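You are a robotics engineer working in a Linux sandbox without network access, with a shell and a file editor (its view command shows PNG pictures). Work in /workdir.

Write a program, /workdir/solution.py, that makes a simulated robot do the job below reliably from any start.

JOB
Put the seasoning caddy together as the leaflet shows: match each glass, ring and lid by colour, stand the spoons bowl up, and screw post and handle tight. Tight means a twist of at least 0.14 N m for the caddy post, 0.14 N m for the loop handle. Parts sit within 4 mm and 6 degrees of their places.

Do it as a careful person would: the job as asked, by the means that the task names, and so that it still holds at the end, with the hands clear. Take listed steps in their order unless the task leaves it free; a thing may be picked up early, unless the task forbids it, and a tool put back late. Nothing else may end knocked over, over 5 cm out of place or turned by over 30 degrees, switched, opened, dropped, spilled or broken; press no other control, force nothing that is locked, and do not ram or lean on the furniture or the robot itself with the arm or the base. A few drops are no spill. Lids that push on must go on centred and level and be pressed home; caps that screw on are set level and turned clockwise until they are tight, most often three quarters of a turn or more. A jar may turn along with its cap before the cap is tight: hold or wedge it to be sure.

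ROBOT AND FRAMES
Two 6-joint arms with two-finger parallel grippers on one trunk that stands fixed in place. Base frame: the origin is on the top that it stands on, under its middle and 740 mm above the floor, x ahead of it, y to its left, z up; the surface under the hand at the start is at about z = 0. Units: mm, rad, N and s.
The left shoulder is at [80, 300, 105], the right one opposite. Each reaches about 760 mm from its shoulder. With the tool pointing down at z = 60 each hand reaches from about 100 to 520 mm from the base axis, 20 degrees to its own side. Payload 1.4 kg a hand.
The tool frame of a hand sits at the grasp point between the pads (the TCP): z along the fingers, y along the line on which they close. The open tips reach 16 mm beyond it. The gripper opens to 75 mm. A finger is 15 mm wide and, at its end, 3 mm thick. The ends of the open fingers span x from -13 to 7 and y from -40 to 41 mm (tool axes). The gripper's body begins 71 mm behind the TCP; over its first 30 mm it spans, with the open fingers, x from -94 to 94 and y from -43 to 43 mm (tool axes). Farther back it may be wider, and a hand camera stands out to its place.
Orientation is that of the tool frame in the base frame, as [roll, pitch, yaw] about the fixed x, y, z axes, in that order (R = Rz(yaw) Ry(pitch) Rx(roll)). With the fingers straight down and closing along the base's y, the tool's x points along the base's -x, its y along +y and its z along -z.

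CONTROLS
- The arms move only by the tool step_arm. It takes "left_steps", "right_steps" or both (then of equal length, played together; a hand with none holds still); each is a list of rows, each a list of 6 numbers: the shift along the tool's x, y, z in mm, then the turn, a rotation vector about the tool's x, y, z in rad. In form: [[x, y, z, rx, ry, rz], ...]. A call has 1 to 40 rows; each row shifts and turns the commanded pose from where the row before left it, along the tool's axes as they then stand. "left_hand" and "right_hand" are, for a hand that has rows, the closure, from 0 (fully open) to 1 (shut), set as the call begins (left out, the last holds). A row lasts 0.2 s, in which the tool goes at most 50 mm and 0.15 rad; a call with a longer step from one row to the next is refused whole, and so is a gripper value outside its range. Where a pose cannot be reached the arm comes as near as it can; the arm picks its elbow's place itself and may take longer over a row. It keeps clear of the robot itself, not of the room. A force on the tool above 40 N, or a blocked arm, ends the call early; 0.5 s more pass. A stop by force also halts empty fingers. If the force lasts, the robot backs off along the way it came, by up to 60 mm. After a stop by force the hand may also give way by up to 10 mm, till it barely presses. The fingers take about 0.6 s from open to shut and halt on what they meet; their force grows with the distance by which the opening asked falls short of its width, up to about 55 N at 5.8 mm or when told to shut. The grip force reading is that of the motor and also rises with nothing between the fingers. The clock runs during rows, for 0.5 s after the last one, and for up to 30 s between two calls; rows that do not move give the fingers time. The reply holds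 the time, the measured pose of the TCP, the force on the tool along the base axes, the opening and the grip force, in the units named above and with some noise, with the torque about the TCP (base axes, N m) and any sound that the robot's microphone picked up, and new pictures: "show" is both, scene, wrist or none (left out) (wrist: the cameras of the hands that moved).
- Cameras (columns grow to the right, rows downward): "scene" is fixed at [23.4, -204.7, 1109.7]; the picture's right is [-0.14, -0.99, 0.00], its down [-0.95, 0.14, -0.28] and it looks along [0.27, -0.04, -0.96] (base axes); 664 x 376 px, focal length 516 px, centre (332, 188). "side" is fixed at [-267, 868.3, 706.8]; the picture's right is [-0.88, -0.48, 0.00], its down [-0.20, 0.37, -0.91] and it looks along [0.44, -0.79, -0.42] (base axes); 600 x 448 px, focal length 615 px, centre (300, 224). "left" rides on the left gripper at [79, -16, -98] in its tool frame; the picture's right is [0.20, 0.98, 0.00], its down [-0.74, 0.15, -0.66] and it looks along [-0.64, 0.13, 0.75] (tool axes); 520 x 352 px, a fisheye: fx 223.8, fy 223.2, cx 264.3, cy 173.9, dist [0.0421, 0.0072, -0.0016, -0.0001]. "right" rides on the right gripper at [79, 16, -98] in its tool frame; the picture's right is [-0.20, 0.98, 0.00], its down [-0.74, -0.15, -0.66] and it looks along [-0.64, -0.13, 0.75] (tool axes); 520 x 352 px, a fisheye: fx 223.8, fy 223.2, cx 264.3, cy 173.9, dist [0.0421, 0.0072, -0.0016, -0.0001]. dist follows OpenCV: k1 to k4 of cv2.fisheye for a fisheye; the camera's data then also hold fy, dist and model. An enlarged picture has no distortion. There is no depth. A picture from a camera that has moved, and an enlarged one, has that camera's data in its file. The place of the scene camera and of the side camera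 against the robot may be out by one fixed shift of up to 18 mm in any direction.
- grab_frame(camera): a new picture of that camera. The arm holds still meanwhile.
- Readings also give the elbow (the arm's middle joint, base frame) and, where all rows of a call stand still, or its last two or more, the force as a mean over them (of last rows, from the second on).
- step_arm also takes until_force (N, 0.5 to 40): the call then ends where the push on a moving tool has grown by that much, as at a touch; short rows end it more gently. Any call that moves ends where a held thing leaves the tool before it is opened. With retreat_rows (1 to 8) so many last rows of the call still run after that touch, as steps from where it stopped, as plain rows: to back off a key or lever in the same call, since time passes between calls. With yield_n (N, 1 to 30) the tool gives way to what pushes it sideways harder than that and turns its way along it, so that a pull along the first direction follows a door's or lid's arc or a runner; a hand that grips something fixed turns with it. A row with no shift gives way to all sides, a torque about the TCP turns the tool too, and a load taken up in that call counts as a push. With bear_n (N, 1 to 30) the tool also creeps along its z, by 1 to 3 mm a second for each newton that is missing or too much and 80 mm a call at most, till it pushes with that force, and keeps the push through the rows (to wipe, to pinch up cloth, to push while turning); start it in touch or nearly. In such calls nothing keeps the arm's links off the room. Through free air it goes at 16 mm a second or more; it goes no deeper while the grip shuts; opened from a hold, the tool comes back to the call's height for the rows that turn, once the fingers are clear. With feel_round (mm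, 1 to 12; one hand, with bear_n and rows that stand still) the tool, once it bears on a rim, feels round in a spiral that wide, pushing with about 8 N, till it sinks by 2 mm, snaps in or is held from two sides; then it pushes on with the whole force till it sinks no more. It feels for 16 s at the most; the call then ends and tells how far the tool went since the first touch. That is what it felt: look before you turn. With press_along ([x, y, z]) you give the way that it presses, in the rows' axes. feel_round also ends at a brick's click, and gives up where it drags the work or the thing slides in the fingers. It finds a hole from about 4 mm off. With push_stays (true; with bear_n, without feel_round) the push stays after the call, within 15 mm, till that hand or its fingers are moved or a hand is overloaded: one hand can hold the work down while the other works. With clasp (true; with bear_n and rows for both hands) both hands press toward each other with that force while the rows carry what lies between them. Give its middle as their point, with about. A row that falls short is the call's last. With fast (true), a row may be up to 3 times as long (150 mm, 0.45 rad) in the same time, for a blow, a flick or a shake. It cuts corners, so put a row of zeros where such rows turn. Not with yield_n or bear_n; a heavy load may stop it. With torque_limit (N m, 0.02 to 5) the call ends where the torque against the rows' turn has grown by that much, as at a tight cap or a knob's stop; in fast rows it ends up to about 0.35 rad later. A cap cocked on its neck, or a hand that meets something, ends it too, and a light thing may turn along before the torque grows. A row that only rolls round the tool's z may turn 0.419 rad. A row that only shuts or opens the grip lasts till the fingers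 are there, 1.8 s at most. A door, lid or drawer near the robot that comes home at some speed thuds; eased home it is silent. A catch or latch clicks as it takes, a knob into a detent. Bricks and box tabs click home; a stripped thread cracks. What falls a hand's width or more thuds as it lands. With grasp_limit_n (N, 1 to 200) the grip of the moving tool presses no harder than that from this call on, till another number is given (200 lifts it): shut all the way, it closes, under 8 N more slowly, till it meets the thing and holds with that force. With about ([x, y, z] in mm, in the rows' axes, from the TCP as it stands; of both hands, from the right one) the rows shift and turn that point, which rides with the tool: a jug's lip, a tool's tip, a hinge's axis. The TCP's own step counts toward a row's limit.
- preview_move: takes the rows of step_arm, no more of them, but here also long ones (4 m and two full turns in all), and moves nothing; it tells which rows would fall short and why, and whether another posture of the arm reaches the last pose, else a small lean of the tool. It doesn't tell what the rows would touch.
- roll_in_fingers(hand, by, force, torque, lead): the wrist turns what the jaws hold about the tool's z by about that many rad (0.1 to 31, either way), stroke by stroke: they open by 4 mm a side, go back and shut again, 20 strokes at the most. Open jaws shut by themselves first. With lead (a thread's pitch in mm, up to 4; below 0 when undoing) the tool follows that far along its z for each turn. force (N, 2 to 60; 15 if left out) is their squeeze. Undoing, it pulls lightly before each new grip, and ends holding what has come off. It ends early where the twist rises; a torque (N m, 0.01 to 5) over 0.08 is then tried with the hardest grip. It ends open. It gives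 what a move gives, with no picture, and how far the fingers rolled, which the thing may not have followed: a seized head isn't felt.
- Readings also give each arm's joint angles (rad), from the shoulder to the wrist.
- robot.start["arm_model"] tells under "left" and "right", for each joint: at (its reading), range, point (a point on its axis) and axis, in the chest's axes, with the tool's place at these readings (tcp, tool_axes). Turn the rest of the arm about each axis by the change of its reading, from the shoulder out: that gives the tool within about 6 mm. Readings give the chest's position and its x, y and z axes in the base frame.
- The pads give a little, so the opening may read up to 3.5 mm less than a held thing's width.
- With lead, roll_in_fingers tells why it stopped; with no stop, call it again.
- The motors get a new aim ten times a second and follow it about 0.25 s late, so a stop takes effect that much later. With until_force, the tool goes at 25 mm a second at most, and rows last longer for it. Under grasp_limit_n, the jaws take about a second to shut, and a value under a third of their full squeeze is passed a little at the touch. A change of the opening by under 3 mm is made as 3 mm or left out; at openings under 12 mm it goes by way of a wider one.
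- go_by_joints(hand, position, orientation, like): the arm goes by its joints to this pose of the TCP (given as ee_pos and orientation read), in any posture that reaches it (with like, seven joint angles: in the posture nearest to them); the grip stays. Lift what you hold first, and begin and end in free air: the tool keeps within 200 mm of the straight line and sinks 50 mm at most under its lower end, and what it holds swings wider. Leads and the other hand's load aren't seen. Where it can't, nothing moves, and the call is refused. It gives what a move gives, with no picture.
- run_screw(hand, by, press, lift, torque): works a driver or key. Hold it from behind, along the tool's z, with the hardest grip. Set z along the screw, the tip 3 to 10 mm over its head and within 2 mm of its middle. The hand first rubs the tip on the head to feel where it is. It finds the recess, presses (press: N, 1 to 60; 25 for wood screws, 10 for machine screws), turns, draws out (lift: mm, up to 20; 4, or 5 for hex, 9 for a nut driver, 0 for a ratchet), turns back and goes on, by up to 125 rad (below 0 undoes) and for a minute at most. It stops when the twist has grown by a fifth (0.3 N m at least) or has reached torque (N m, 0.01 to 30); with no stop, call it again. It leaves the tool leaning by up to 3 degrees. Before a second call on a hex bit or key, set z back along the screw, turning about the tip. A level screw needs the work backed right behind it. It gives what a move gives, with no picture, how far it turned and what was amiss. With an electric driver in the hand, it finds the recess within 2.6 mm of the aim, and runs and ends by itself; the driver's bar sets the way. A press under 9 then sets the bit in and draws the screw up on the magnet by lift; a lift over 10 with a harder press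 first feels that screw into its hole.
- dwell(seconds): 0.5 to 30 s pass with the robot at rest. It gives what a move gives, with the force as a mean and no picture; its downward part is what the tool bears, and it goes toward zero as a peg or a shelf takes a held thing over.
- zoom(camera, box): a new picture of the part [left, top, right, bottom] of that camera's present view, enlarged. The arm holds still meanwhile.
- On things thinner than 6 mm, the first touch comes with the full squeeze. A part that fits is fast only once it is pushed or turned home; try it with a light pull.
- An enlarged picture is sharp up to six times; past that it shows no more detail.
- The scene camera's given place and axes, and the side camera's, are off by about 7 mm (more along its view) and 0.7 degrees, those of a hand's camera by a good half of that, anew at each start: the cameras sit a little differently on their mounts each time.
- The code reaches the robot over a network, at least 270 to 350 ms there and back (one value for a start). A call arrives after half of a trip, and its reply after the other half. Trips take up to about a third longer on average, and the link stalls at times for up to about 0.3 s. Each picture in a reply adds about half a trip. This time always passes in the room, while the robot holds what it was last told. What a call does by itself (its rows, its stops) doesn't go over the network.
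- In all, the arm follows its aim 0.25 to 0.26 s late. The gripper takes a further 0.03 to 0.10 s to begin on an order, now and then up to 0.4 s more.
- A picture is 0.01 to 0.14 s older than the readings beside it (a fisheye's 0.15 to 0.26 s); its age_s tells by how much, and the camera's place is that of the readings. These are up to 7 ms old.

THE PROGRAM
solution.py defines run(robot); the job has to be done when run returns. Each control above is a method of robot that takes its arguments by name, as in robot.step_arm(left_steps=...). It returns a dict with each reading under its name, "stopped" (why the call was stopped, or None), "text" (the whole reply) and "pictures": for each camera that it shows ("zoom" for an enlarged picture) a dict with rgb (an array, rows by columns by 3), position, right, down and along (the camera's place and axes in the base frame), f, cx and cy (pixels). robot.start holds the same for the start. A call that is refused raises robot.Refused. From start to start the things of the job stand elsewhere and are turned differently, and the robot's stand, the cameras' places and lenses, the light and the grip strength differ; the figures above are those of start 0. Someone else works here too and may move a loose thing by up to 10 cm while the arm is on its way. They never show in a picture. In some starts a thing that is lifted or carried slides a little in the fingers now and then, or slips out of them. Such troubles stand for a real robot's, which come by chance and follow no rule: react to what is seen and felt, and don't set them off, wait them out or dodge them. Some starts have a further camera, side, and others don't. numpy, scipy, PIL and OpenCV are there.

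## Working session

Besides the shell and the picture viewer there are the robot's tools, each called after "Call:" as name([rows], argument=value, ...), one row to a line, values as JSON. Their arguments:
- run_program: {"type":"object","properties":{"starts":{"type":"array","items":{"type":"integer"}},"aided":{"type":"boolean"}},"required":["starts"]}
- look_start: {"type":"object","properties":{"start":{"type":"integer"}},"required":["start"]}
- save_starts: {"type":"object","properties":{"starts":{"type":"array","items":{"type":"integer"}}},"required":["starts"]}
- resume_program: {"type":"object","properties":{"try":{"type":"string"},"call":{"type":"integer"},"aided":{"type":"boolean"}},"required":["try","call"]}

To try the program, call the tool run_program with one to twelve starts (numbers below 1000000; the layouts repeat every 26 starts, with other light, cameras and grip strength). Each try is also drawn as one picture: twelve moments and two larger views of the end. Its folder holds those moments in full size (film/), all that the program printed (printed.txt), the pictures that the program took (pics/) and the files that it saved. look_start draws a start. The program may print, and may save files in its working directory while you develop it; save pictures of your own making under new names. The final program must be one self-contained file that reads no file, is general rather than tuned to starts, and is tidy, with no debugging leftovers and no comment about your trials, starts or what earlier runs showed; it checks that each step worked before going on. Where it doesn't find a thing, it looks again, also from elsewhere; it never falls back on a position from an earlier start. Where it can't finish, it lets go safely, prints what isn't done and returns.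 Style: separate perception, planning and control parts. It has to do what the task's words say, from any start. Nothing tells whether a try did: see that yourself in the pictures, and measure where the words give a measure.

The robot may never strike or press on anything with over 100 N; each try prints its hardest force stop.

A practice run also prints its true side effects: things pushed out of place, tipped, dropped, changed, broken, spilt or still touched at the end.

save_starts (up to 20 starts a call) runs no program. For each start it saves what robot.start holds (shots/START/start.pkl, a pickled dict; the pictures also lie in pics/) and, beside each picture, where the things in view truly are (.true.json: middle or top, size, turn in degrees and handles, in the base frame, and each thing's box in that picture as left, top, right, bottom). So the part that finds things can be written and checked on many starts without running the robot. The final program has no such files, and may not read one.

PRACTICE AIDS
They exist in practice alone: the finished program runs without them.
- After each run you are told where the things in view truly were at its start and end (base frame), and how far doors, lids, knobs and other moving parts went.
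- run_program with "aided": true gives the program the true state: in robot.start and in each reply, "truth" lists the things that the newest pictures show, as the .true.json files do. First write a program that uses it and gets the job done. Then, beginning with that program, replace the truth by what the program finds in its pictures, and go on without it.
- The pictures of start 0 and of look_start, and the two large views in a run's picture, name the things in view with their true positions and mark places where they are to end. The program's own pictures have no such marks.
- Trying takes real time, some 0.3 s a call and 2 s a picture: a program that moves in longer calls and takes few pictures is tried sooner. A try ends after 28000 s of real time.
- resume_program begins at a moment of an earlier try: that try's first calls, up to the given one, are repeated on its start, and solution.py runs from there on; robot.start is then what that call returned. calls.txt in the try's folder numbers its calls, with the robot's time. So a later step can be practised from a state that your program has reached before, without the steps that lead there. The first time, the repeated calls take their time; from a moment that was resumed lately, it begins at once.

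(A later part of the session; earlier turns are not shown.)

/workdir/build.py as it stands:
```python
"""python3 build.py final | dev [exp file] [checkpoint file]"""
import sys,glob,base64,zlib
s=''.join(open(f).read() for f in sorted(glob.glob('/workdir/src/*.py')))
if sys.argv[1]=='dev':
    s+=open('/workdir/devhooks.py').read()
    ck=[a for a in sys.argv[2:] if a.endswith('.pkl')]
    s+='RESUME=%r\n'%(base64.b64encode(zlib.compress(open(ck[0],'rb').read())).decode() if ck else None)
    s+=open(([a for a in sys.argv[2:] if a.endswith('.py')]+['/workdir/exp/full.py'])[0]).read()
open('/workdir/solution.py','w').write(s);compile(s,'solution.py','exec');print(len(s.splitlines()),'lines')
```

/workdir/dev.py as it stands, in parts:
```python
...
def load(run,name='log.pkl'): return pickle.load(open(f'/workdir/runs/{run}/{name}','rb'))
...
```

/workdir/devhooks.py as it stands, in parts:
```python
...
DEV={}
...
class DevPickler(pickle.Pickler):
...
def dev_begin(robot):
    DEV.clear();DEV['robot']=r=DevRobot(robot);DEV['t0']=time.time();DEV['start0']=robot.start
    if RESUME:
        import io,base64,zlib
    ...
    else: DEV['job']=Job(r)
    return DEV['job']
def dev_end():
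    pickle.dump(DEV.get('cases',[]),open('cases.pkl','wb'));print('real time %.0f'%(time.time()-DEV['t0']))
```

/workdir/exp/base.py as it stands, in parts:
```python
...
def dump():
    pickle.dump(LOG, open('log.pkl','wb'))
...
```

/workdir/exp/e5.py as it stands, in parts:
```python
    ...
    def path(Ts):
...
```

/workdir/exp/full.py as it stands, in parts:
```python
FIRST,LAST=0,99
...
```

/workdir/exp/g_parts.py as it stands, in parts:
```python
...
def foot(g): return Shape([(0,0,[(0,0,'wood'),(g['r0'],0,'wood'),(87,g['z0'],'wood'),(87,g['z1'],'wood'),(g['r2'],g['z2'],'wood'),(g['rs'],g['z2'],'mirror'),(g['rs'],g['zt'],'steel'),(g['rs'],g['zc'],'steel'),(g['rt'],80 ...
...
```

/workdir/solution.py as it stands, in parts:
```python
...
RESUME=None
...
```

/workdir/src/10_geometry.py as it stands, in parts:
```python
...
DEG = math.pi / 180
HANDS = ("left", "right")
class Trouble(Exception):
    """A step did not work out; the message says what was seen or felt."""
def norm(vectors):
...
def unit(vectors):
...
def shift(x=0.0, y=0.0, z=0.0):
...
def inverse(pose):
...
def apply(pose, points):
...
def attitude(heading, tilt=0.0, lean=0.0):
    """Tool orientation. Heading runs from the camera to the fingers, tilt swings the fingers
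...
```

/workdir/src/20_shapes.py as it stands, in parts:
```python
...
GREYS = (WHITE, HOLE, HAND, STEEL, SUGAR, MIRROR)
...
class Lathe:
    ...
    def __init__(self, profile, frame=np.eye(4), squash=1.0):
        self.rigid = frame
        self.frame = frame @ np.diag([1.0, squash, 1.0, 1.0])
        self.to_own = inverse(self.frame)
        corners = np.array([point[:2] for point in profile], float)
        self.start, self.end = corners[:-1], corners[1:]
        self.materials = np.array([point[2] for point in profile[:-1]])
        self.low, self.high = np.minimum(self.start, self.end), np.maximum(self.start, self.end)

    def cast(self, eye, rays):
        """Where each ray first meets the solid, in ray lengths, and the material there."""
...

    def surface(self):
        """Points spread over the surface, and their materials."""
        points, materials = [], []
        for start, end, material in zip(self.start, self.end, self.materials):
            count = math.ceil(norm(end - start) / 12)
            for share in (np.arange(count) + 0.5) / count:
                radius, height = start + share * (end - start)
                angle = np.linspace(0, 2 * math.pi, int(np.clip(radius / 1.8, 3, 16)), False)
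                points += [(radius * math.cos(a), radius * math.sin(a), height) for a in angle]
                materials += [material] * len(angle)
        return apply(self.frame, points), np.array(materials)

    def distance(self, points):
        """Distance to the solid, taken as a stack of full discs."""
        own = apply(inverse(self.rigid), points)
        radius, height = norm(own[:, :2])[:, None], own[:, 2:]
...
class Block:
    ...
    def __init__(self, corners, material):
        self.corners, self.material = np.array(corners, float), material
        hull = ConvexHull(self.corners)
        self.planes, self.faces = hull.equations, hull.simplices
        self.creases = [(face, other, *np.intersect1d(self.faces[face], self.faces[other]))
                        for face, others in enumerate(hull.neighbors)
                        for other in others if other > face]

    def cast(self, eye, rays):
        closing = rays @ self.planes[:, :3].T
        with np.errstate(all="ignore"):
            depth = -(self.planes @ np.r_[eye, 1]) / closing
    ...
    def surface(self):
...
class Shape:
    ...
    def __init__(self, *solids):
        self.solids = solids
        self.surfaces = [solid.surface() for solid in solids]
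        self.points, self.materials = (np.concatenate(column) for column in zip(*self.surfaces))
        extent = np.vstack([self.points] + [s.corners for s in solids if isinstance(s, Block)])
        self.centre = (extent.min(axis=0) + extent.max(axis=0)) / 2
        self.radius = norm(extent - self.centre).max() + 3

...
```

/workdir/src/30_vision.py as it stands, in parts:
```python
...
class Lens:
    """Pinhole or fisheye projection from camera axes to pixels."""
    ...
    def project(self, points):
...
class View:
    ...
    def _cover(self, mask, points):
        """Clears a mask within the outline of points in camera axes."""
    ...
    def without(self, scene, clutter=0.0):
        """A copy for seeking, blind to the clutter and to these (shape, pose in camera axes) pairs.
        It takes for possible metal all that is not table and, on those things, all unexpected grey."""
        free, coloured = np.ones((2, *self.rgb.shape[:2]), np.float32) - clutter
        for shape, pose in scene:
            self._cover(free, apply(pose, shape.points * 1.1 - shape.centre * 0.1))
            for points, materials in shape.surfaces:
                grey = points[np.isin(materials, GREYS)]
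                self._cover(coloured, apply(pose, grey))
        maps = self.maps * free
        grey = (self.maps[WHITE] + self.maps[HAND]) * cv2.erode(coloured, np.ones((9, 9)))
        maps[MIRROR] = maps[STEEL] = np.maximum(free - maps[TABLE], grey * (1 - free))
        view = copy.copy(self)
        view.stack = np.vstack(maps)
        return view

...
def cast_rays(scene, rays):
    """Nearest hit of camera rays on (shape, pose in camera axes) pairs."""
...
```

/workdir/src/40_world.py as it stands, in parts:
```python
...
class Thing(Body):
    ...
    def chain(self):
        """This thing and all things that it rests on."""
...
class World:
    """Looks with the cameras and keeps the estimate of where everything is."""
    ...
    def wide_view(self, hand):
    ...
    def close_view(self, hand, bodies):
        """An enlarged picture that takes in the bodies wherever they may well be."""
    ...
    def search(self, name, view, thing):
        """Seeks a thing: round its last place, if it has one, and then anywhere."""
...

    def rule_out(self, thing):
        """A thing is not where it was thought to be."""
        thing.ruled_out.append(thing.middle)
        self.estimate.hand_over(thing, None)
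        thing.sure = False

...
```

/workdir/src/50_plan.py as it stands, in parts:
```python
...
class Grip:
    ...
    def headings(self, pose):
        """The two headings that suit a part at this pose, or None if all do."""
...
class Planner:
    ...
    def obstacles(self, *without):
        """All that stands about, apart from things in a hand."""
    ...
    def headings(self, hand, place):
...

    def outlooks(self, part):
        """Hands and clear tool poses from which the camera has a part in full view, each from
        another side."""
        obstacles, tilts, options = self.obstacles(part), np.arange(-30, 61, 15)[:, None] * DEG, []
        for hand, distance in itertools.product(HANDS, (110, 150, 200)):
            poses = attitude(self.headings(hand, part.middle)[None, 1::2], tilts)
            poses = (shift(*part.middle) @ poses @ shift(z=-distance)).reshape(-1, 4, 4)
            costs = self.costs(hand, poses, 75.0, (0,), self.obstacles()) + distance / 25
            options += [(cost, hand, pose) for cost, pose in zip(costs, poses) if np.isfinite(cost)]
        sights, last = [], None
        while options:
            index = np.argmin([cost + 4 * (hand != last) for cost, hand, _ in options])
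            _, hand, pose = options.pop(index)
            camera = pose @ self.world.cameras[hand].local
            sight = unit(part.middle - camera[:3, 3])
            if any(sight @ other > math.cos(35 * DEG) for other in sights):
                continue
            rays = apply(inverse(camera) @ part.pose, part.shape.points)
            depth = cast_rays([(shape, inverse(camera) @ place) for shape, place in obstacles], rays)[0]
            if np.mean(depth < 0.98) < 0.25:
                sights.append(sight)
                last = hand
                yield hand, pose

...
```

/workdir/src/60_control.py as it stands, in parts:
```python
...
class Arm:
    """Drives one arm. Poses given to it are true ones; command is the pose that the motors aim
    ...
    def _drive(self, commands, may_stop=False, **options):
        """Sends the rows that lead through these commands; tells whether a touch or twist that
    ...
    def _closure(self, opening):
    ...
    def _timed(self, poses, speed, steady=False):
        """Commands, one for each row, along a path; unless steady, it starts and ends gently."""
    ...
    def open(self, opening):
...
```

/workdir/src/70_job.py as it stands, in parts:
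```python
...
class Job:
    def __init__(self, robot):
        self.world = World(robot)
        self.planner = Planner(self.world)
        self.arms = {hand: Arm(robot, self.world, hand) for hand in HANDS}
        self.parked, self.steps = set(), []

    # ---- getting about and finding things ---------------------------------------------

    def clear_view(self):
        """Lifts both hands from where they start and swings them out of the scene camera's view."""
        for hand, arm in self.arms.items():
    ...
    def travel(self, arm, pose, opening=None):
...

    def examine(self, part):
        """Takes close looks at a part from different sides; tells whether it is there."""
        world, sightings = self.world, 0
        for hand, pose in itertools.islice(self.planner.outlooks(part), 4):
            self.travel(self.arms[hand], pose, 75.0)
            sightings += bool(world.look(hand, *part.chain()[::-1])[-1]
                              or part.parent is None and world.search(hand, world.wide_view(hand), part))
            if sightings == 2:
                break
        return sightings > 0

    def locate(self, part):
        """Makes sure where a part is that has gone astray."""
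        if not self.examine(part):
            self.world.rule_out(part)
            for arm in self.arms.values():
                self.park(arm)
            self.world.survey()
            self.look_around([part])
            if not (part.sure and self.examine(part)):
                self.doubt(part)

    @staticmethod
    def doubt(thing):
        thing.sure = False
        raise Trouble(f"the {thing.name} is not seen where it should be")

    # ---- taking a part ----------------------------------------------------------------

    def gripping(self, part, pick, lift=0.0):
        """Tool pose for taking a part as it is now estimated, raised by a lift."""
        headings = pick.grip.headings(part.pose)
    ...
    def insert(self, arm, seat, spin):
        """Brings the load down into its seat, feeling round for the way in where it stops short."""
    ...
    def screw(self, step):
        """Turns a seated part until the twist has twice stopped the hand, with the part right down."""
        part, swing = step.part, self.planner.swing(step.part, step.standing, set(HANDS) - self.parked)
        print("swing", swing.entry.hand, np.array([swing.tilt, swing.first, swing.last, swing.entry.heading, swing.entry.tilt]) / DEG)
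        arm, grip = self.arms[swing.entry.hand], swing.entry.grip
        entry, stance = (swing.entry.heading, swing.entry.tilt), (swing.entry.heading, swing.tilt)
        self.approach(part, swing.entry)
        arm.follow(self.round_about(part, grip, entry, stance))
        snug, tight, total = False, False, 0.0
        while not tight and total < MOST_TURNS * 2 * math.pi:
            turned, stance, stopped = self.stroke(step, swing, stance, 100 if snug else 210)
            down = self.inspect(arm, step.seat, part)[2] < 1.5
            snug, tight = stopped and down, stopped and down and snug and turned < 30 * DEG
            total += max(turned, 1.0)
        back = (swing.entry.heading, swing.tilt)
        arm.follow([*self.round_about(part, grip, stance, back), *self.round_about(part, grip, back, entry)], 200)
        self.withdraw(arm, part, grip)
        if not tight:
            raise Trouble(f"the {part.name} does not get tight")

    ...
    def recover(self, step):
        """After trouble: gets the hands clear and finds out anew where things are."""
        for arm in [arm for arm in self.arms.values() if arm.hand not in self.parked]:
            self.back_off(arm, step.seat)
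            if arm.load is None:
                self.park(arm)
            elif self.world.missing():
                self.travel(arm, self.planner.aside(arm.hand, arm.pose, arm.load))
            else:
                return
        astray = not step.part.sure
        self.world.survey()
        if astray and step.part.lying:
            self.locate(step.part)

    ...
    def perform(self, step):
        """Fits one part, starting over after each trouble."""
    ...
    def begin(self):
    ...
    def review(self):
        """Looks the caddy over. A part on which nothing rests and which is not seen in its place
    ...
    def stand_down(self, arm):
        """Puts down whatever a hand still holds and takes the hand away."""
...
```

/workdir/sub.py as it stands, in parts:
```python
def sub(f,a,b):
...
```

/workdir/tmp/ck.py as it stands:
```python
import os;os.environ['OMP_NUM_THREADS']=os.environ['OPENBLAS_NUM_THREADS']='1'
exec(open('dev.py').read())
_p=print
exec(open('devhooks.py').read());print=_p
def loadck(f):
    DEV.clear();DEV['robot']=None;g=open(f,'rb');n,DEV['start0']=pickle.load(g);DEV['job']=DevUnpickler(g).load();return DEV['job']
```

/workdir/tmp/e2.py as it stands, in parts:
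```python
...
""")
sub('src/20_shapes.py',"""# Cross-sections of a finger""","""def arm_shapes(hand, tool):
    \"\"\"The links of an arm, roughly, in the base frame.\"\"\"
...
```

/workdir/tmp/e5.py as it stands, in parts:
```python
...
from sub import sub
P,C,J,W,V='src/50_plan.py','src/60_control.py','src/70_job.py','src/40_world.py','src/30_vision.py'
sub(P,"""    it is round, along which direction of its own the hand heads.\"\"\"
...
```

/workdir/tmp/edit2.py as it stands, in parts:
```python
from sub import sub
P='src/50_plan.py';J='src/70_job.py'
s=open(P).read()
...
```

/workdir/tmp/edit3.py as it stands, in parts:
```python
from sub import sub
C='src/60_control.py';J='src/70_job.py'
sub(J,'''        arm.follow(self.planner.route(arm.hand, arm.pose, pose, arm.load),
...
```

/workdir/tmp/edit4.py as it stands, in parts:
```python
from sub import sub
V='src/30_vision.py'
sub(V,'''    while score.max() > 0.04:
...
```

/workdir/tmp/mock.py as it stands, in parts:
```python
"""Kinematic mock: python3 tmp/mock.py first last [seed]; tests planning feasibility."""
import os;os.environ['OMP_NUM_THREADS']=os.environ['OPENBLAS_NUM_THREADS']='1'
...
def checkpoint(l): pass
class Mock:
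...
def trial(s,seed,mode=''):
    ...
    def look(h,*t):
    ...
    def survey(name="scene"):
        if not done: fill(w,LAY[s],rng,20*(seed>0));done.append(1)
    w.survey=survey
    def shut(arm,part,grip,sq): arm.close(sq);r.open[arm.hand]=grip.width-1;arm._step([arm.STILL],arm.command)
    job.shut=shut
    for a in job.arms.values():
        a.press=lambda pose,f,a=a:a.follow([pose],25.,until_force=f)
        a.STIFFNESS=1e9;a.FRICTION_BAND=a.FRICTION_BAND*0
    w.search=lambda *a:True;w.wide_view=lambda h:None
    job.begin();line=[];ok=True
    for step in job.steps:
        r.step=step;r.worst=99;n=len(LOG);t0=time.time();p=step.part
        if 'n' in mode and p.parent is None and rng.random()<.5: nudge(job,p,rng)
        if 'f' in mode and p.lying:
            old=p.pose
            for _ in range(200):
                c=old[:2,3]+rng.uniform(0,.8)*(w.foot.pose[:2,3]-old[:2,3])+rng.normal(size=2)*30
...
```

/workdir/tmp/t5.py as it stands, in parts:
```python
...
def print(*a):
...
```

```bash
cd /workdir && (python3 tmp/t5.py 022_start0:53,194,239,260,455 022_start12:77,146,182,204,285,353 > tmp/o1.txt 2>&1 & python3 tmp/t5.py 022_start3:49,118,187,233,254 022_start5:54,194,218,263,308,356 > tmp/o2.txt 2>&1; wait); cat tmp/o1.txt tmp/o2.txt | cut -c1-260
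```

```text
022_start0 53 missing [('post', None)]
     [53] search scene post: ok q 0.29 0.75 0.38 0.20 0.38 0.00 c [0.3 0.53 0.39 0.24 0.28 0.23] a [0.94 0.94 0.93 0.94 0.9 0.91] slant 0.0 T[420 61 32] y-106 t0 err[ 5.4 -5.8 -0. ]
    time 5
022_start0 194 missing [('red lid', None)]
     [194] search scene red lid: ok q 1.00 c [0.92] a [0.94] slant 0.0 T[ 503 -463 15] y-60 t0 err[-6.2 -4.4 -0.5]
    time 1
022_start0 239 missing [('loop handle', None)]
     [239] search scene loop handle: ok q 0.86 0.57 0.49 0.67 0.64 0.58 c [0.83 0.77 0.64 0.78 0.79 0.59] a [0.94 0.9 0.72 0.9 0.9 0.85] slant 97.7 T[213 74 8] y-149 t96 err[ 6.3 -0.7 0.3]
    time 5
022_start0 260 missing [('loop handle', None)]
     [260] search scene loop handle: ok q 0.82 0.47 0.54 0.69 0.68 0.47 c [0.84 0.77 0.73 0.79 0.79 0.63] a [0.93 0.9 0.84 0.87 0.89 0.68] slant 97.7 T[211 151 8] y-157 t96 err[ 6.6 -0.9 0.3]
    time 5
022_start0 455 missing [('spoon 2', None)]
     [455] search scene spoon 2: ok q 0.91 0.45 0.96 0.38 0.27 0.25 0.61 c [0.87 0.5 0.76 0.43 0.65 0.63 0.73] a [0.95 0.86 0.89 0.86 0.81 0.9 0.75] slant 90.5 T[ 480 -204 4] y45 t90 err[-2.2 -6. -0.3]
    time 4
022_start12 77 missing [('post', None)]
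     [77] search scene post: ok q 0.56 0.56 0.56 0.74 0.53 c [0.76 0.76 0.52 0.66 0.08] a [0.7 0.7 0.71 0.66 0. ] slant 89.2 T[107 215 11] y172 t90 err[ 9.8 -3.6 -1.5]
    time 5
022_start12 146 missing [('yellow lid', None)]
     [146] search scene yellow lid: ok q 1.00 c [0.92] a [0.95] slant 0.0 T[151 105 15] y-59 t0 err[ 9.9 -5.1 -0.5]
    time 2
022_start12 182 missing [('loop handle', None)]
     [182] search scene loop handle: ok q 0.81 0.64 0.56 0.38 0.27 c [0.56 0.36 0.52 0.34 0.22] a [0.93 0.95 0.76 0.81 0.92] slant 1.5 T[273 312 51] y-63 t0 err[ 7.5 -4.9 -0.1]
    time 6
022_start12 204 missing [('loop handle', None)]
     [204] search scene loop handle: ok q 0.92 0.66 0.65 0.67 0.50 0.62 0.91 c [0.87 0.77 0.78 0.78 0.55 0.78 0.87] a [0.9 0.86 0.88 0.9 0.8 0.88 0.9 ] slant 96.3 T[299 234 8] y175 t96 err[ 6.1 -3.2 0.3]
    time 6
022_start12 285 missing [('loop handle', None)]
     [285] search scene loop handle: ok q 0.60 0.54 0.36 0.48 c [0.52 0.58 0.39 0.52] a [0.76 0.65 0.74 0.45] slant 3.6 T[ 306 -452 12] y65 t89 err[17.8 15.9 30.1]
    time 6
022_start12 353 missing [('spoon 2', None)]
     [353] search scene spoon 2: ok q 0.77 0.74 0.37 0.72 c [0.65 0.82 0.65 0.61] a [0.81 0.72 0.81 0.78] slant 0.0 T[ 363 -486 58] y-93 t0 err[12. 1.4 -0.5]
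    time 5
022_start3 49 missing [('post', None)]
     [49] search scene post: ok q 0.83 0.60 0.55 0.86 0.67 0.82 0.69 0.45 c [0.64 0.67 0.64 0.65 0.76 0.69 0.57 0.56] a [0.93 0.83 0.83 0.92 0.73 0.93 0.72 0.66] slant 99.3 T[377 358 23] y28 t91 err[-5.1 3.1 -5.6]
    time 5
022_start3 118 missing [('red lid', None)]
     [118] search scene red lid: ok q 1.00 c [0.89] a [0.94] slant 0.0 T[ 443 -235 15] y-109 t0 err[-2.2 3.1 -0.5]
    time 1
022_start3 187 missing [('loop handle', 'post')]
    time 1
022_start3 233 missing [('spoon 4', None)]
     [233] search scene spoon 4: ok q 0.98 0.46 0.37 0.31 0.38 c [0.8 0.51 0.57 0.56 0.59] a [0.94 0.82 0.9 0.55 0.61] slant 90.3 T[ 569 -343 4] y54 t90 err[ 0.3 3.5 -0.3]
    time 4
022_start3 254 missing [('spoon 2', None)]
     [254] search scene spoon 2: ok q 0.37 0.13 0.09 0.19 0.05 0.13 0.23 c [0.57 0.29 0.08 0.37 0.04 0.43 0.05] a [0.9 0.86 0.92 0.9 0.89 0.88 0.86] slant 0.0 T[ 569 -343 4] y54 t90 err[-93.5 112.9 53.5]
    time 4
022_start5 54 missing [('post', None)]
     [54] search scene post: ok q 0.00 0.00 0.00 0.41 0.00 0.00 0.91 c [0.39 0.44 0.41 0.44 0.26 0.35 0.51] a [0.87 0.83 0.95 0.83 0.87 0. 0.94] slant 0.0 T[402 51 32] y-122 t0 err[ 5.3 -0.1 -0. ]
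    time 4
022_start5 194 missing [('yellow lid', None)]
     [194] search scene yellow lid: ok q 1.00 c [0.75] a [0.88] slant 0.0 T[76 73 15] y-56 t0 err[ 2.8 -0.2 -0.5]
    time 1
022_start5 218 missing [('yellow lid', None)]
     [218] search scene yellow lid: ok q 1.00 c [0.8] a [0.92] slant 0.0 T[150 5 15] y-83 t0 err[ 3.9 -0.4 -0.5]
    time 2
022_start5 263 missing [('loop handle', None)]
     [263] search scene loop handle: ok q 0.87 0.23 0.00 0.29 0.36 0.41 c [0.64 0.25 0.2 0.26 0.26 0.29] a [0.9 0.84 0.7 0.83 0.93 0.88] slant 0.0 T[418 285 51] y-89 t0 err[-6.2 5.7 0. ]
    time 5
022_start5 308 missing [('spoon 4', None)]
     [308] search scene spoon 4: ok q 0.78 0.65 0.19 0.70 c [0.67 0.7 0.65 0.49] a [0.88 0.8 0.53 0.83] slant 0.0 T[ 421 -353 58] y-48 t0 err[ 9.4 8.9 -0.5]
    time 4
022_start5 356 missing [('spoon 2', None)]
     [356] search scene spoon 2: ok q 0.67 0.17 0.07 0.00 0.71 c [0.61 0.53 0.03 0.7 0.61] a [0.95 0.69 0.71 0.08 0.94] slant 0.6 T[ 299 -416 58] y-75 t0 err[215.5 86.8 -0.4]
    time 4
```

```bash
cd /workdir && cat > tmp/c1.py <<'EOF'
exec(open('tmp/ck.py').read())
ims=[]
for spec in sys.argv[1:]:
    run,n,x,y=spec.split(':');n=int(n);d=f'runs/{run}/';job=loadck(d+f'pre_{n:04d}.pkl');m=pickle.load(open(d+f'mosaic_{n:04d}.pkl','rb'))
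    im=cv2.imread(f'tmp/v{n:04d}.jpg');p=Lens(**m['lens']).project(apply(inverse(job.world.cameras['scene'].pose),[[float(x),float(y),20]]))[0]
    ims.append(cv2.resize(cv2.getRectSubPix(im,(220,220),tuple(p.astype(float))),None,fx=2,fy=2,interpolation=cv2.INTER_CUBIC))
cv2.imwrite('tmp/c.png',np.hstack(ims))
EOF
python3 tmp/c1.py 022_start12:285:306:-452 022_start5:356:480:-340 022_start3:254:476:-260
```

```text
(no output)
```

View /workdir/tmp/c.png

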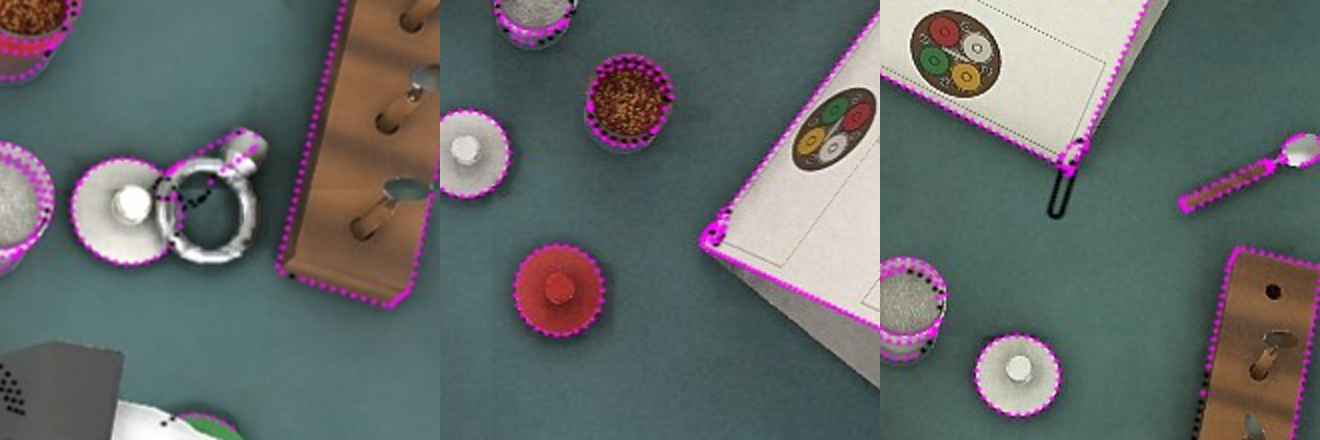

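```bash
cd /workdir && cat > tmp/edit5.py <<'EOF'
from sub import sub
S='src/20_shapes.py';V='src/30_vision.py';W='src/40_world.py';P='src/50_plan.py';J='src/70_job.py'
sub(S,'''        extent = np.vstack([self.points] + [s.corners for s in solids if isinstance(s, Block)])
        self.centre = (extent.min(axis=0) + extent.max(axis=0)) / 2
        self.radius = norm(extent - self.centre).max() + 3''','''        self.extent = np.vstack([self.points] + [s.corners for s in solids if isinstance(s, Block)])
        self.centre = (self.extent.min(axis=0) + self.extent.max(axis=0)) / 2
        self.radius = norm(self.extent - self.centre).max() + 3''')
sub(V,'''            self._cover(free, apply(pose, shape.points * 1.1 - shape.centre * 0.1))
            for points, materials in shape.surfaces:
                grey = points[np.isin(materials, GREYS)]
                self._cover(coloured, apply(pose, grey))
''','''            self._cover(free, apply(pose, shape.extent + 3 * unit(shape.extent - shape.centre)))
            for solid in shape.solids:
                self._cover(coloured, apply(pose, solid.grey_points()))
''')
sub(S,'''        return apply(self.frame, points), np.array(materials)
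''','''        return apply(self.frame, points), np.array(materials)

    def grey_points(self):
        return self.points[np.isin(self.point_materials, GREYS)]
''')
sub(S,'''        self.low, self.high = np.minimum(self.start, self.end), np.maximum(self.start, self.end)
''','''        self.low, self.high = np.minimum(self.start, self.end), np.maximum(self.start, self.end)
        self.points, self.point_materials = self._surface()
''')
sub(S,'''    def surface(self):
        """Points spread''','''    def _surface(self):
        """Points spread''')
sub(S,'''    def surface(self):
        shares = np.array([(a, b, 9 - a - b) for a in (1, 4, 7) for b in (1, 4, 7) if a + b < 9])
        points = (shares / 9 @ self.corners[self.faces]).reshape(-1, 3)
        return points, np.full(len(points), self.material)
''','''    def grey_points(self):
        return self.corners if self.material in GREYS else self.corners[:0]
''')
sub(S,'''                        for other in others if other > face]
''','''                        for other in others if other > face]
        shares = np.array([(a, b, 9 - a - b) for a in (1, 4, 7) for b in (1, 4, 7) if a + b < 9])
        self.points = (shares / 9 @ self.corners[self.faces]).reshape(-1, 3)
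        self.point_materials = np.full(len(self.points), material)
''')
sub(S,'''        self.surfaces = [solid.surface() for solid in solids]
        self.points, self.materials = (np.concatenate(column) for column in zip(*self.surfaces))
''','''        self.points = np.vstack([solid.points for solid in solids])
        self.materials = np.concatenate([solid.point_materials for solid in solids])
''')
sub(W,'''    def rule_out(self, thing):''','''    def identify(self, hand, thing):
        """Looks for a thing on its holder or, if it is loose, seeks it afresh with this hand's camera."""
        if thing.parent is not None:
            return bool(self.look(hand, *thing.chain()[::-1])[-1])
        return (self.search(hand, self.close_view(hand, [thing]), thing)
                or self.search(hand, self.wide_view(hand), thing))

    def rule_out(self, thing):''')
s=open(P).read()
a=s.index('    def outlooks(self');b=s.index('    @staticmethod\n    def parking')
s=s[:a]+'''    def outlook(self, part, eyes, nearby):
        """A hand and a clear tool pose from which its camera has a part in full view, from another
        side than from those eyes; or None. A hand that is nearby is preferred."""
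        tilts, options = np.arange(-30, 61, 15)[:, None] * DEG, []
        for hand, distance in itertools.product(HANDS, (110, 150, 200)):
            poses = attitude(self.headings(hand, part.middle)[None, 1::2], tilts)
            poses = (shift(*part.middle) @ poses @ shift(z=-distance)).reshape(-1, 4, 4)
            costs = self.costs(hand, poses, 75.0, (0,), self.obstacles()) + distance / 25 - 4 * (hand in nearby)
            options += [(cost, hand, pose) for cost, pose in zip(costs, poses) if np.isfinite(cost)]
        for _, hand, pose in sorted(options, key=lambda option: option[0]):
            camera = pose @ self.world.cameras[hand].local
            sight, to_camera = unit(camera[:3, 3] - part.middle), inverse(camera)
            if all(sight @ unit(eye - part.middle) < math.cos(35 * DEG) for eye in eyes):
                scene = [(shape, to_camera @ place) for shape, place in self.obstacles(part)]
                depth = cast_rays(scene, apply(to_camera @ part.pose, part.shape.points))[0]
                if np.mean(depth < 0.98) < 0.25:
                    return hand, pose
        return None

'''+s[b:]
open(P,'w').write(s)
s=open(J).read()
a=s.index('    def examine(self');b=s.index('    def locate(self')
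s=s[:a]+'''    def examine(self, part):
        """Takes close looks at a part from different sides; tells whether it is there."""
        eyes, seen = [], False
        while len(eyes) < 3 + seen and (outlook := self.planner.outlook(part, eyes, self.active)):
            hand, pose = outlook
            self.travel(self.arms[hand], pose, 75.0)
            eyes.append(self.world.cameras[hand].pose[:3, 3])
            if seen and self.world.look(hand, *part.chain()[::-1])[-1]:
                break
            seen = self.world.identify(hand, part) or seen
        return seen

'''+s[b:]
open(J,'w').write(s)
sub(J,'''        self.parked, self.steps = set(), []
''','''        self.parked, self.steps = set(), []

    @property
    def active(self):
        return [hand for hand in HANDS if hand not in self.parked]
''')
sub(J,'set(HANDS) - self.parked)','self.active)')
sub(J,'for arm in [arm for arm in self.arms.values() if arm.hand not in self.parked]:','for arm in map(self.arms.get, self.active):')
sub('tmp/mock.py',"w.search=lambda *a:True;w.wide_view=lambda h:None","w.identify=lambda h,t:look(h,t)[0]")
EOF
python3 -c "
import sys;sys.path.insert(0,'/workdir');exec(open('tmp/edit5.py').read())"; python3 --version
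cat > exp/drop.py <<'EOF'
DROP={'post':1,'loop handle':1};UPTO=99
def install_drops(job):
    rng=np.random.default_rng(int(abs(job.world.foot.pose[0,3])*100)%9973);left=dict(DROP)
    follow=Arm.follow
    def hooked(arm,poses,speed=150.,**kw):
        p=arm.load
        if p is not None and speed==100 and not kw and left.get(p.name,0)>0 and not RESUME and len(poses)>8:
            left[p.name]-=1;k=int(1+(len(poses)-7)*rng.random()**1.6)
            follow(arm,poses[:k+1],speed);arm.load=None
            arm._drive(arm._timed(poses[k:k+4],speed,True),**arm._closure(min(75,arm.opening+14)));arm.open(0.);arm.load=p
            print('DROPPED',p.name,'at',apply(p.pose,p.shape.centre),k,len(poses));checkpoint('dropped '+p.name)
            raise Trouble('dropped on purpose')
        return follow(arm,poses,speed,**kw)
    Arm.follow=hooked
def run(robot):
    job=dev_begin(robot)
    try:
        try:
            if not RESUME: job.begin()
            install_drops(job)
            for k,step in enumerate(job.steps):
                if k<=UPTO and not step.done:
                    checkpoint(f'{k} {step.part.name}')
                    if RESUME and any(a.load is not None for a in job.arms.values()): job.recover(step)
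                    job.perform(step)
            if UPTO>=15:
                checkpoint('review');job.review()
                for step in job.steps:
                    if not step.done: print('REVIEW FAILED',step.part.name);job.perform(step)
        except Trouble: print(traceback.format_exc())
        for arm in job.arms.values(): job.stand_down(arm)
        checkpoint('end')
    except Exception: print(traceback.format_exc())
    finally: dev_end()
EOF
python3 - <<'EOF'
import sys;sys.path.insert(0,'/workdir')
from sub import sub
sub('/workdir/devhooks.py','''def dev_end():''','''_search=World.search
def saving_search(w,name,view,thing):
    n=DEV['robot'].n
    if thing.found and DEV.get('save',True) and hasattr(DEV['robot'],'clock'):
        with open(f'search_{n:04d}_{thing.name.replace(" ","")}.pkl','wb') as f:
            pickle.dump((n,DEV['start0']),f);DevPickler(f).dump(DEV['job'])
            pickle.dump(dict(name=name,thing=thing.name,png=cv2.imencode('.png',view.rgb)[1],lens=vars(view.lens),table=view.table,truth=DEV['robot'].truth),f)
    return _search(w,name,view,thing)
World.search=saving_search
def dev_end():''')
EOF
(python3 tmp/t5.py 022_start0:53,239 022_start12:77,182,285 022_start3:49,254 022_start5:54,356 > tmp/o1.txt 2>&1 & python3 tmp/mock.py "[4]" "[1]" f > tmp/o2.txt 2>&1; wait); cat tmp/o1.txt tmp/o2.txt | cut -c1-260; df -h /workdir | tail -1; du -sh runs
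```

```text
Python 3.13.15
022_start0 53 missing [('post', None)]
     [53] search scene post: ok q 0.75 0.00 0.00 0.38 0.20 0.00 c [0.53 0. 0. 0.39 0.24 0. ] a [0.94 0. 0. 0.93 0.94 0. ] slant 0.0 T[420 61 32] y-106 t0 err[ 5.4 -5.8 -0. ]
    time 5
022_start0 239 missing [('loop handle', None)]
     [239] search scene loop handle: ok q 0.86 0.57 0.49 0.67 0.64 0.58 c [0.83 0.77 0.64 0.78 0.79 0.59] a [0.94 0.9 0.72 0.9 0.9 0.85] slant 97.7 T[213 74 8] y-149 t96 err[ 6.3 -0.7 0.3]
    time 6
022_start12 77 missing [('post', None)]
     [77] search scene post: ok q 0.56 0.56 0.56 0.74 0.53 c [0.76 0.76 0.52 0.66 0.08] a [0.7 0.7 0.71 0.66 0. ] slant 89.2 T[107 215 11] y172 t90 err[ 9.8 -3.6 -1.5]
    time 6
022_start12 182 missing [('loop handle', None)]
     [182] search scene loop handle: ok q 0.77 0.56 0.38 0.24 0.00 0.43 0.64 c [0.56 0.52 0.35 0.18 0.2 0.29 0.48] a [0.93 0.76 0.81 0.95 0.73 0.71 0.82] slant 1.1 T[273 312 51] y-63 t0 err[ 7. -4.7 -0.1]
    time 7
022_start12 285 missing [('loop handle', None)]
     [285] search scene loop handle: ok q 0.60 0.54 0.52 0.36 c [0.52 0.58 0.55 0.39] a [0.76 0.65 0.41 0.74] slant 3.6 T[ 306 -452 12] y65 t89 err[17.8 15.9 30.1]
    time 6
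022_start3 49 missing [('post', None)]
     [49] search scene post: ok q 0.83 0.60 0.71 0.57 0.67 0.82 0.69 0.45 c [0.65 0.67 0.58 0.75 0.76 0.69 0.57 0.57] a [0.93 0.83 0.89 0.87 0.73 0.93 0.72 0.66] slant 100.2 T[377 358 23] y28 t91 err[-4.3 1.9 -5.8]
    time 4
022_start3 254 missing [('spoon 2', None)]
     [254] search scene spoon 2: ok q 0.32 0.45 0.51 0.44 0.49 c [0.69 0.56 0.48 0.35 0.2 ] a [0.49 0.54 0.7 0.69 0.65] slant 0.0 T[ 569 -343 4] y54 t90 err[-30.2 112.9 53.5]
    time 3
022_start5 54 missing [('post', None)]
     [54] search scene post: ok q 0.00 0.00 0.00 0.41 0.00 0.00 0.91 c [0.39 0.44 0.41 0.44 0.26 0.36 0.51] a [0.87 0.83 0.95 0.83 0.87 0. 0.94] slant 0.0 T[402 51 32] y-122 t0 err[ 5.3 -0.1 -0. ]
    time 4
022_start5 356 missing [('spoon 2', None)]
     [356] search scene spoon 2: ok q 0.67 0.12 0.06 0.00 0.72 c [0.61 0.52 0.03 0.87 0.01] a [0.95 0.71 0.59 0.07 0.88] slant 0.0 T[ 299 -416 58] y-75 t0 err[11.1 6.1 -0.5]
    time 4
4 1 OK t1121 p:r45/32w22c11 g8 | lh:r-35/47w58c13 g4 | s4:r30/65w9c9 g4 | s4:r30/65w9c8 g4 | s4:r30/65w9c7 g5 | s4:r10/52w9c5 r-35/52w9c16 g4 | rev g39
/dev/vda        252G  5.0G   77G   7% /
3.3G	runs
```

```bash
cd /workdir && cp -r src tmp/src_ctx6 && python3 build.py dev exp/drop.py
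```

```text
2596 lines
```

Call:
run_program(starts=[3,5,9,12], aided=true)

```text
start 3: the program ran to its end; ended at 2409 s after 900 calls; force stops 0; side effects: none; picture: runs/023_start3/film.png
truly, at the start (base frame, mm): caddy foot middle [385.0, 2.0, 40.0], turned -104.0 degrees; chilli flakes glass middle [439.0, -155.0, 38.0], turned -110.0 degrees; red lid middle [454.0, -249.0, 15.0], turned -111.0 degrees; seasoning spoon middle [308.0, -436.0, 63.0], turned -76.0 degrees; sugar glass middle [345.0, -175.0, 38.0], turned -104.0 degrees; white lid middle [353.0, -262.0, 15.0], turned -71.0 degrees; seasoning spoon middle [367.0, -421.0, 63.0], turned -76.0 degrees; fish sauce glass middle [134.0, 101.0, 38.0], turned -73.0 degrees; yellow lid middle [214.0, 248.0, 15.0], turned -82.0 degrees; seasoning spoon middle [425.0, -407.0, 63.0], turned -76.0 degrees; vinegar glass middle [247.0, -156.0, 38.0], turned -106.0 degrees; green lid middle [183.0, -258.0, 15.0], turned -92.0 degrees; seasoning spoon middle [483.0, -392.0, 63.0], turned -76.0 degrees; ring frame middle [400.0, 219.0, 26.0], turned -84.0 degrees; caddy post middle [375.0, 396.0, 44.0], turned -63.0 degrees; loop handle middle [459.0, 439.0, 51.0], turned -63.0 degrees
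truly, at the end (base frame, mm): caddy foot middle [383.0, 2.0, 40.0], turned -102.0 degrees; chilli flakes glass middle [410.0, 41.0, 54.0], turned -76.0 degrees; red lid middle [454.0, -249.0, 15.0], turned -111.0 degrees; seasoning spoon middle [308.0, -436.0, 63.0], turned -76.0 degrees; sugar glass middle [420.0, -24.0, 54.0], turned -28.0 degrees; white lid middle [353.0, -262.0, 15.0], turned -71.0 degrees; seasoning spoon middle [367.0, -421.0, 63.0], turned -76.0 degrees; fish sauce glass middle [356.0, -36.0, 54.0], turned -122.0 degrees; yellow lid middle [214.0, 248.0, 15.0], turned -82.0 degrees; seasoning spoon middle [425.0, -407.0, 63.0], turned -76.0 degrees; vinegar glass middle [249.0, -142.0, 27.0], turned -78.0 degrees; green lid middle [183.0, -258.0, 15.0], turned -92.0 degrees; seasoning spoon middle [483.0, -392.0, 63.0], turned -76.0 degrees; ring frame middle [383.0, 2.0, 42.0], turned -81.0 degrees; caddy post middle [383.0, 2.0, 100.0], turned -103.0 degrees; loop handle middle [459.0, 439.0, 51.0], turned -63.0 degrees

start 5: the program ran to its end; ended at 1786 s after 735 calls; force stops 0; side effects: none; picture: runs/023_start5/film.png
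truly, at the start (base frame, mm): caddy foot middle [326.0, -123.0, 40.0], turned -114.0 degrees; chilli flakes glass middle [409.0, -309.0, 38.0], turned -102.0 degrees; red lid middle [447.0, -427.0, 15.0], turned -59.0 degrees; seasoning spoon middle [159.0, -478.0, 63.0], turned -119.0 degrees; sugar glass middle [318.0, -291.0, 38.0], turned -88.0 degrees; white lid middle [343.0, -395.0, 15.0], turned -89.0 degrees; seasoning spoon middle [212.0, -507.0, 63.0], turned -119.0 degrees; fish sauce glass middle [244.0, 54.0, 38.0], turned -59.0 degrees; yellow lid middle [127.0, 108.0, 15.0], turned -60.0 degrees; seasoning spoon middle [264.0, -537.0, 63.0], turned -119.0 degrees; vinegar glass middle [242.0, -296.0, 38.0], turned -91.0 degrees; green lid middle [221.0, -378.0, 15.0], turned -125.0 degrees; seasoning spoon middle [317.0, -566.0, 63.0], turned -119.0 degrees; ring frame middle [406.0, 136.0, 26.0], turned -91.0 degrees; caddy post middle [371.0, 280.0, 44.0], turned -89.0 degrees; loop handle middle [466.0, 281.0, 51.0], turned -89.0 degrees
truly, at the end (base frame, mm): caddy foot middle [328.0, -124.0, 40.0], turned -110.0 degrees; chilli flakes glass middle [361.0, -89.0, 54.0], turned -76.0 degrees; red lid middle [361.0, -89.0, 100.0], turned -9.0 degrees; seasoning spoon middle [263.0, -127.0, 78.0], turned 18.0 degrees; sugar glass middle [362.0, -156.0, 54.0], turned -128.0 degrees; white lid middle [361.0, -155.0, 100.0], turned -49.0 degrees; seasoning spoon middle [331.0, -189.0, 78.0], turned -16.0 degrees; fish sauce glass middle [298.0, -160.0, 54.0], turned -91.0 degrees; yellow lid middle [298.0, -160.0, 100.0], turned -111.0 degrees; seasoning spoon middle [325.0, -61.0, 78.0], turned 3.0 degrees; vinegar glass middle [293.0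, -93.0, 54.0], turned -66.0 degrees; green lid middle [292.0, -92.0, 100.0], turned -20.0 degrees; seasoning spoon middle [391.0, -122.0, 78.0], turned 18.0 degrees; ring frame middle [328.0, -124.0, 42.0], turned -88.0 degrees; caddy post middle [328.0, -124.0, 100.0], turned -21.0 degrees; loop handle middle [328.0, -124.0, 159.0], turned -66.0 degrees

start 9: the program ran to its end; ended at 1654 s after 701 calls; force stops 0; side effects: none; picture: runs/023_start9/film.png
truly, at the start (base frame, mm): caddy foot middle [352.0, -120.0, 40.0], turned -108.0 degrees; chilli flakes glass middle [441.0, -296.0, 38.0], turned -83.0 degrees; red lid middle [512.0, -410.0, 15.0], turned -93.0 degrees; seasoning spoon middle [167.0, -479.0, 63.0], turned -120.0 degrees; sugar glass middle [277.0, -303.0, 38.0], turned -72.0 degrees; white lid middle [423.0, -424.0, 15.0], turned -74.0 degrees; seasoning spoon middle [219.0, -508.0, 63.0], turned -120.0 degrees; fish sauce glass middle [175.0, 42.0, 38.0], turned -53.0 degrees; yellow lid middle [109.0, 157.0, 15.0], turned -87.0 degrees; seasoning spoon middle [272.0, -538.0, 63.0], turned -120.0 degrees; vinegar glass middle [190.0, -253.0, 38.0], turned -88.0 degrees; green lid middle [251.0, -388.0, 15.0], turned -95.0 degrees; seasoning spoon middle [324.0, -568.0, 63.0], turned -120.0 degrees; ring frame middle [406.0, 159.0, 26.0], turned -89.0 degrees; caddy post middle [354.0, 303.0, 44.0], turned -59.0 degrees; loop handle middle [436.0, 352.0, 51.0], turned -59.0 degrees
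truly, at the end (base frame, mm): caddy foot middle [355.0, -119.0, 40.0], turned -106.0 degrees; chilli flakes glass middle [388.0, -84.0, 54.0], turned -58.0 degrees; red lid middle [388.0, -83.0, 100.0], turned -43.0 degrees; seasoning spoon middle [291.0, -124.0, 78.0], turned 50.0 degrees; sugar glass middle [390.0, -150.0, 54.0], turned -112.0 degrees; white lid middle [390.0, -149.0, 100.0], turned -29.0 degrees; seasoning spoon middle [359.0, -183.0, 78.0], turned 50.0 degrees; fish sauce glass middle [324.0, -155.0, 54.0], turned -104.0 degrees; yellow lid middle [324.0, -154.0, 100.0], turned -162.0 degrees; seasoning spoon middle [350.0, -56.0, 78.0], turned 35.0 degrees; vinegar glass middle [318.0, -88.0, 54.0], turned -34.0 degrees; green lid middle [319.0, -87.0, 100.0], turned -50.0 degrees; seasoning spoon middle [419.0, -115.0, 78.0], turned 4.0 degrees; ring frame middle [355.0, -119.0, 42.0], turned -86.0 degrees; caddy post middle [355.0, -119.0, 100.0], turned -99.0 degrees; loop handle middle [355.0, -119.0, 159.0], turned -143.0 degrees

start 12: the program ran to its end; ended at 647 s after 289 calls; force stops 0; side effects: caddy vinegar is still touched; picture: runs/023_start12/film.png
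truly, at the start (base frame, mm): caddy foot middle [270.0, -142.0, 40.0], turned -73.0 degrees; chilli flakes glass middle [382.0, -335.0, 38.0], turned -70.0 degrees; red lid middle [510.0, -379.0, 15.0], turned -126.0 degrees; seasoning spoon middle [294.0, -522.0, 63.0], turned -100.0 degrees; sugar glass middle [270.0, -332.0, 38.0], turned -69.0 degrees; white lid middle [291.0, -420.0, 15.0], turned -101.0 degrees; seasoning spoon middle [354.0, -533.0, 63.0], turned -100.0 degrees; fish sauce glass middle [202.0, 34.0, 38.0], turned -61.0 degrees; yellow lid middle [103.0, 148.0, 15.0], turned -52.0 degrees; seasoning spoon middle [413.0, -543.0, 63.0], turned -100.0 degrees; vinegar glass middle [161.0, -328.0, 38.0], turned -119.0 degrees; green lid middle [162.0, -455.0, 15.0], turned -65.0 degrees; seasoning spoon middle [472.0, -553.0, 63.0], turned -100.0 degrees; ring frame middle [342.0, 72.0, 26.0], turned -88.0 degrees; caddy post middle [189.0, 270.0, 44.0], turned -63.0 degrees; loop handle middle [274.0, 313.0, 51.0], turned -63.0 degrees
truly, at the end (base frame, mm): caddy foot middle [273.0, -140.0, 40.0], turned -69.0 degrees; chilli flakes glass middle [304.0, -104.0, 54.0], turned -40.0 degrees; red lid middle [510.0, -379.0, 15.0], turned -126.0 degrees; seasoning spoon middle [294.0, -522.0, 63.0], turned -100.0 degrees; sugar glass middle [310.0, -170.0, 54.0], turned -98.0 degrees; white lid middle [291.0, -420.0, 15.0], turned -101.0 degrees; seasoning spoon middle [354.0, -533.0, 63.0], turned -100.0 degrees; fish sauce glass middle [246.0, -177.0, 54.0], turned -96.0 degrees; yellow lid middle [103.0, 148.0, 15.0], turned -52.0 degrees; seasoning spoon middle [413.0, -543.0, 63.0], turned -100.0 degrees; vinegar glass middle [418.0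, -475.0, 323.0], turned -122.0 degrees; green lid middle [162.0, -455.0, 15.0], turned -65.0 degrees; seasoning spoon middle [472.0, -553.0, 63.0], turned -100.0 degrees; ring frame middle [273.0, -141.0, 42.0], turned -85.0 degrees; caddy post middle [273.0, -140.0, 100.0], turned -10.0 degrees; loop handle middle [274.0, 313.0, 51.0], turned -63.0 degrees
```

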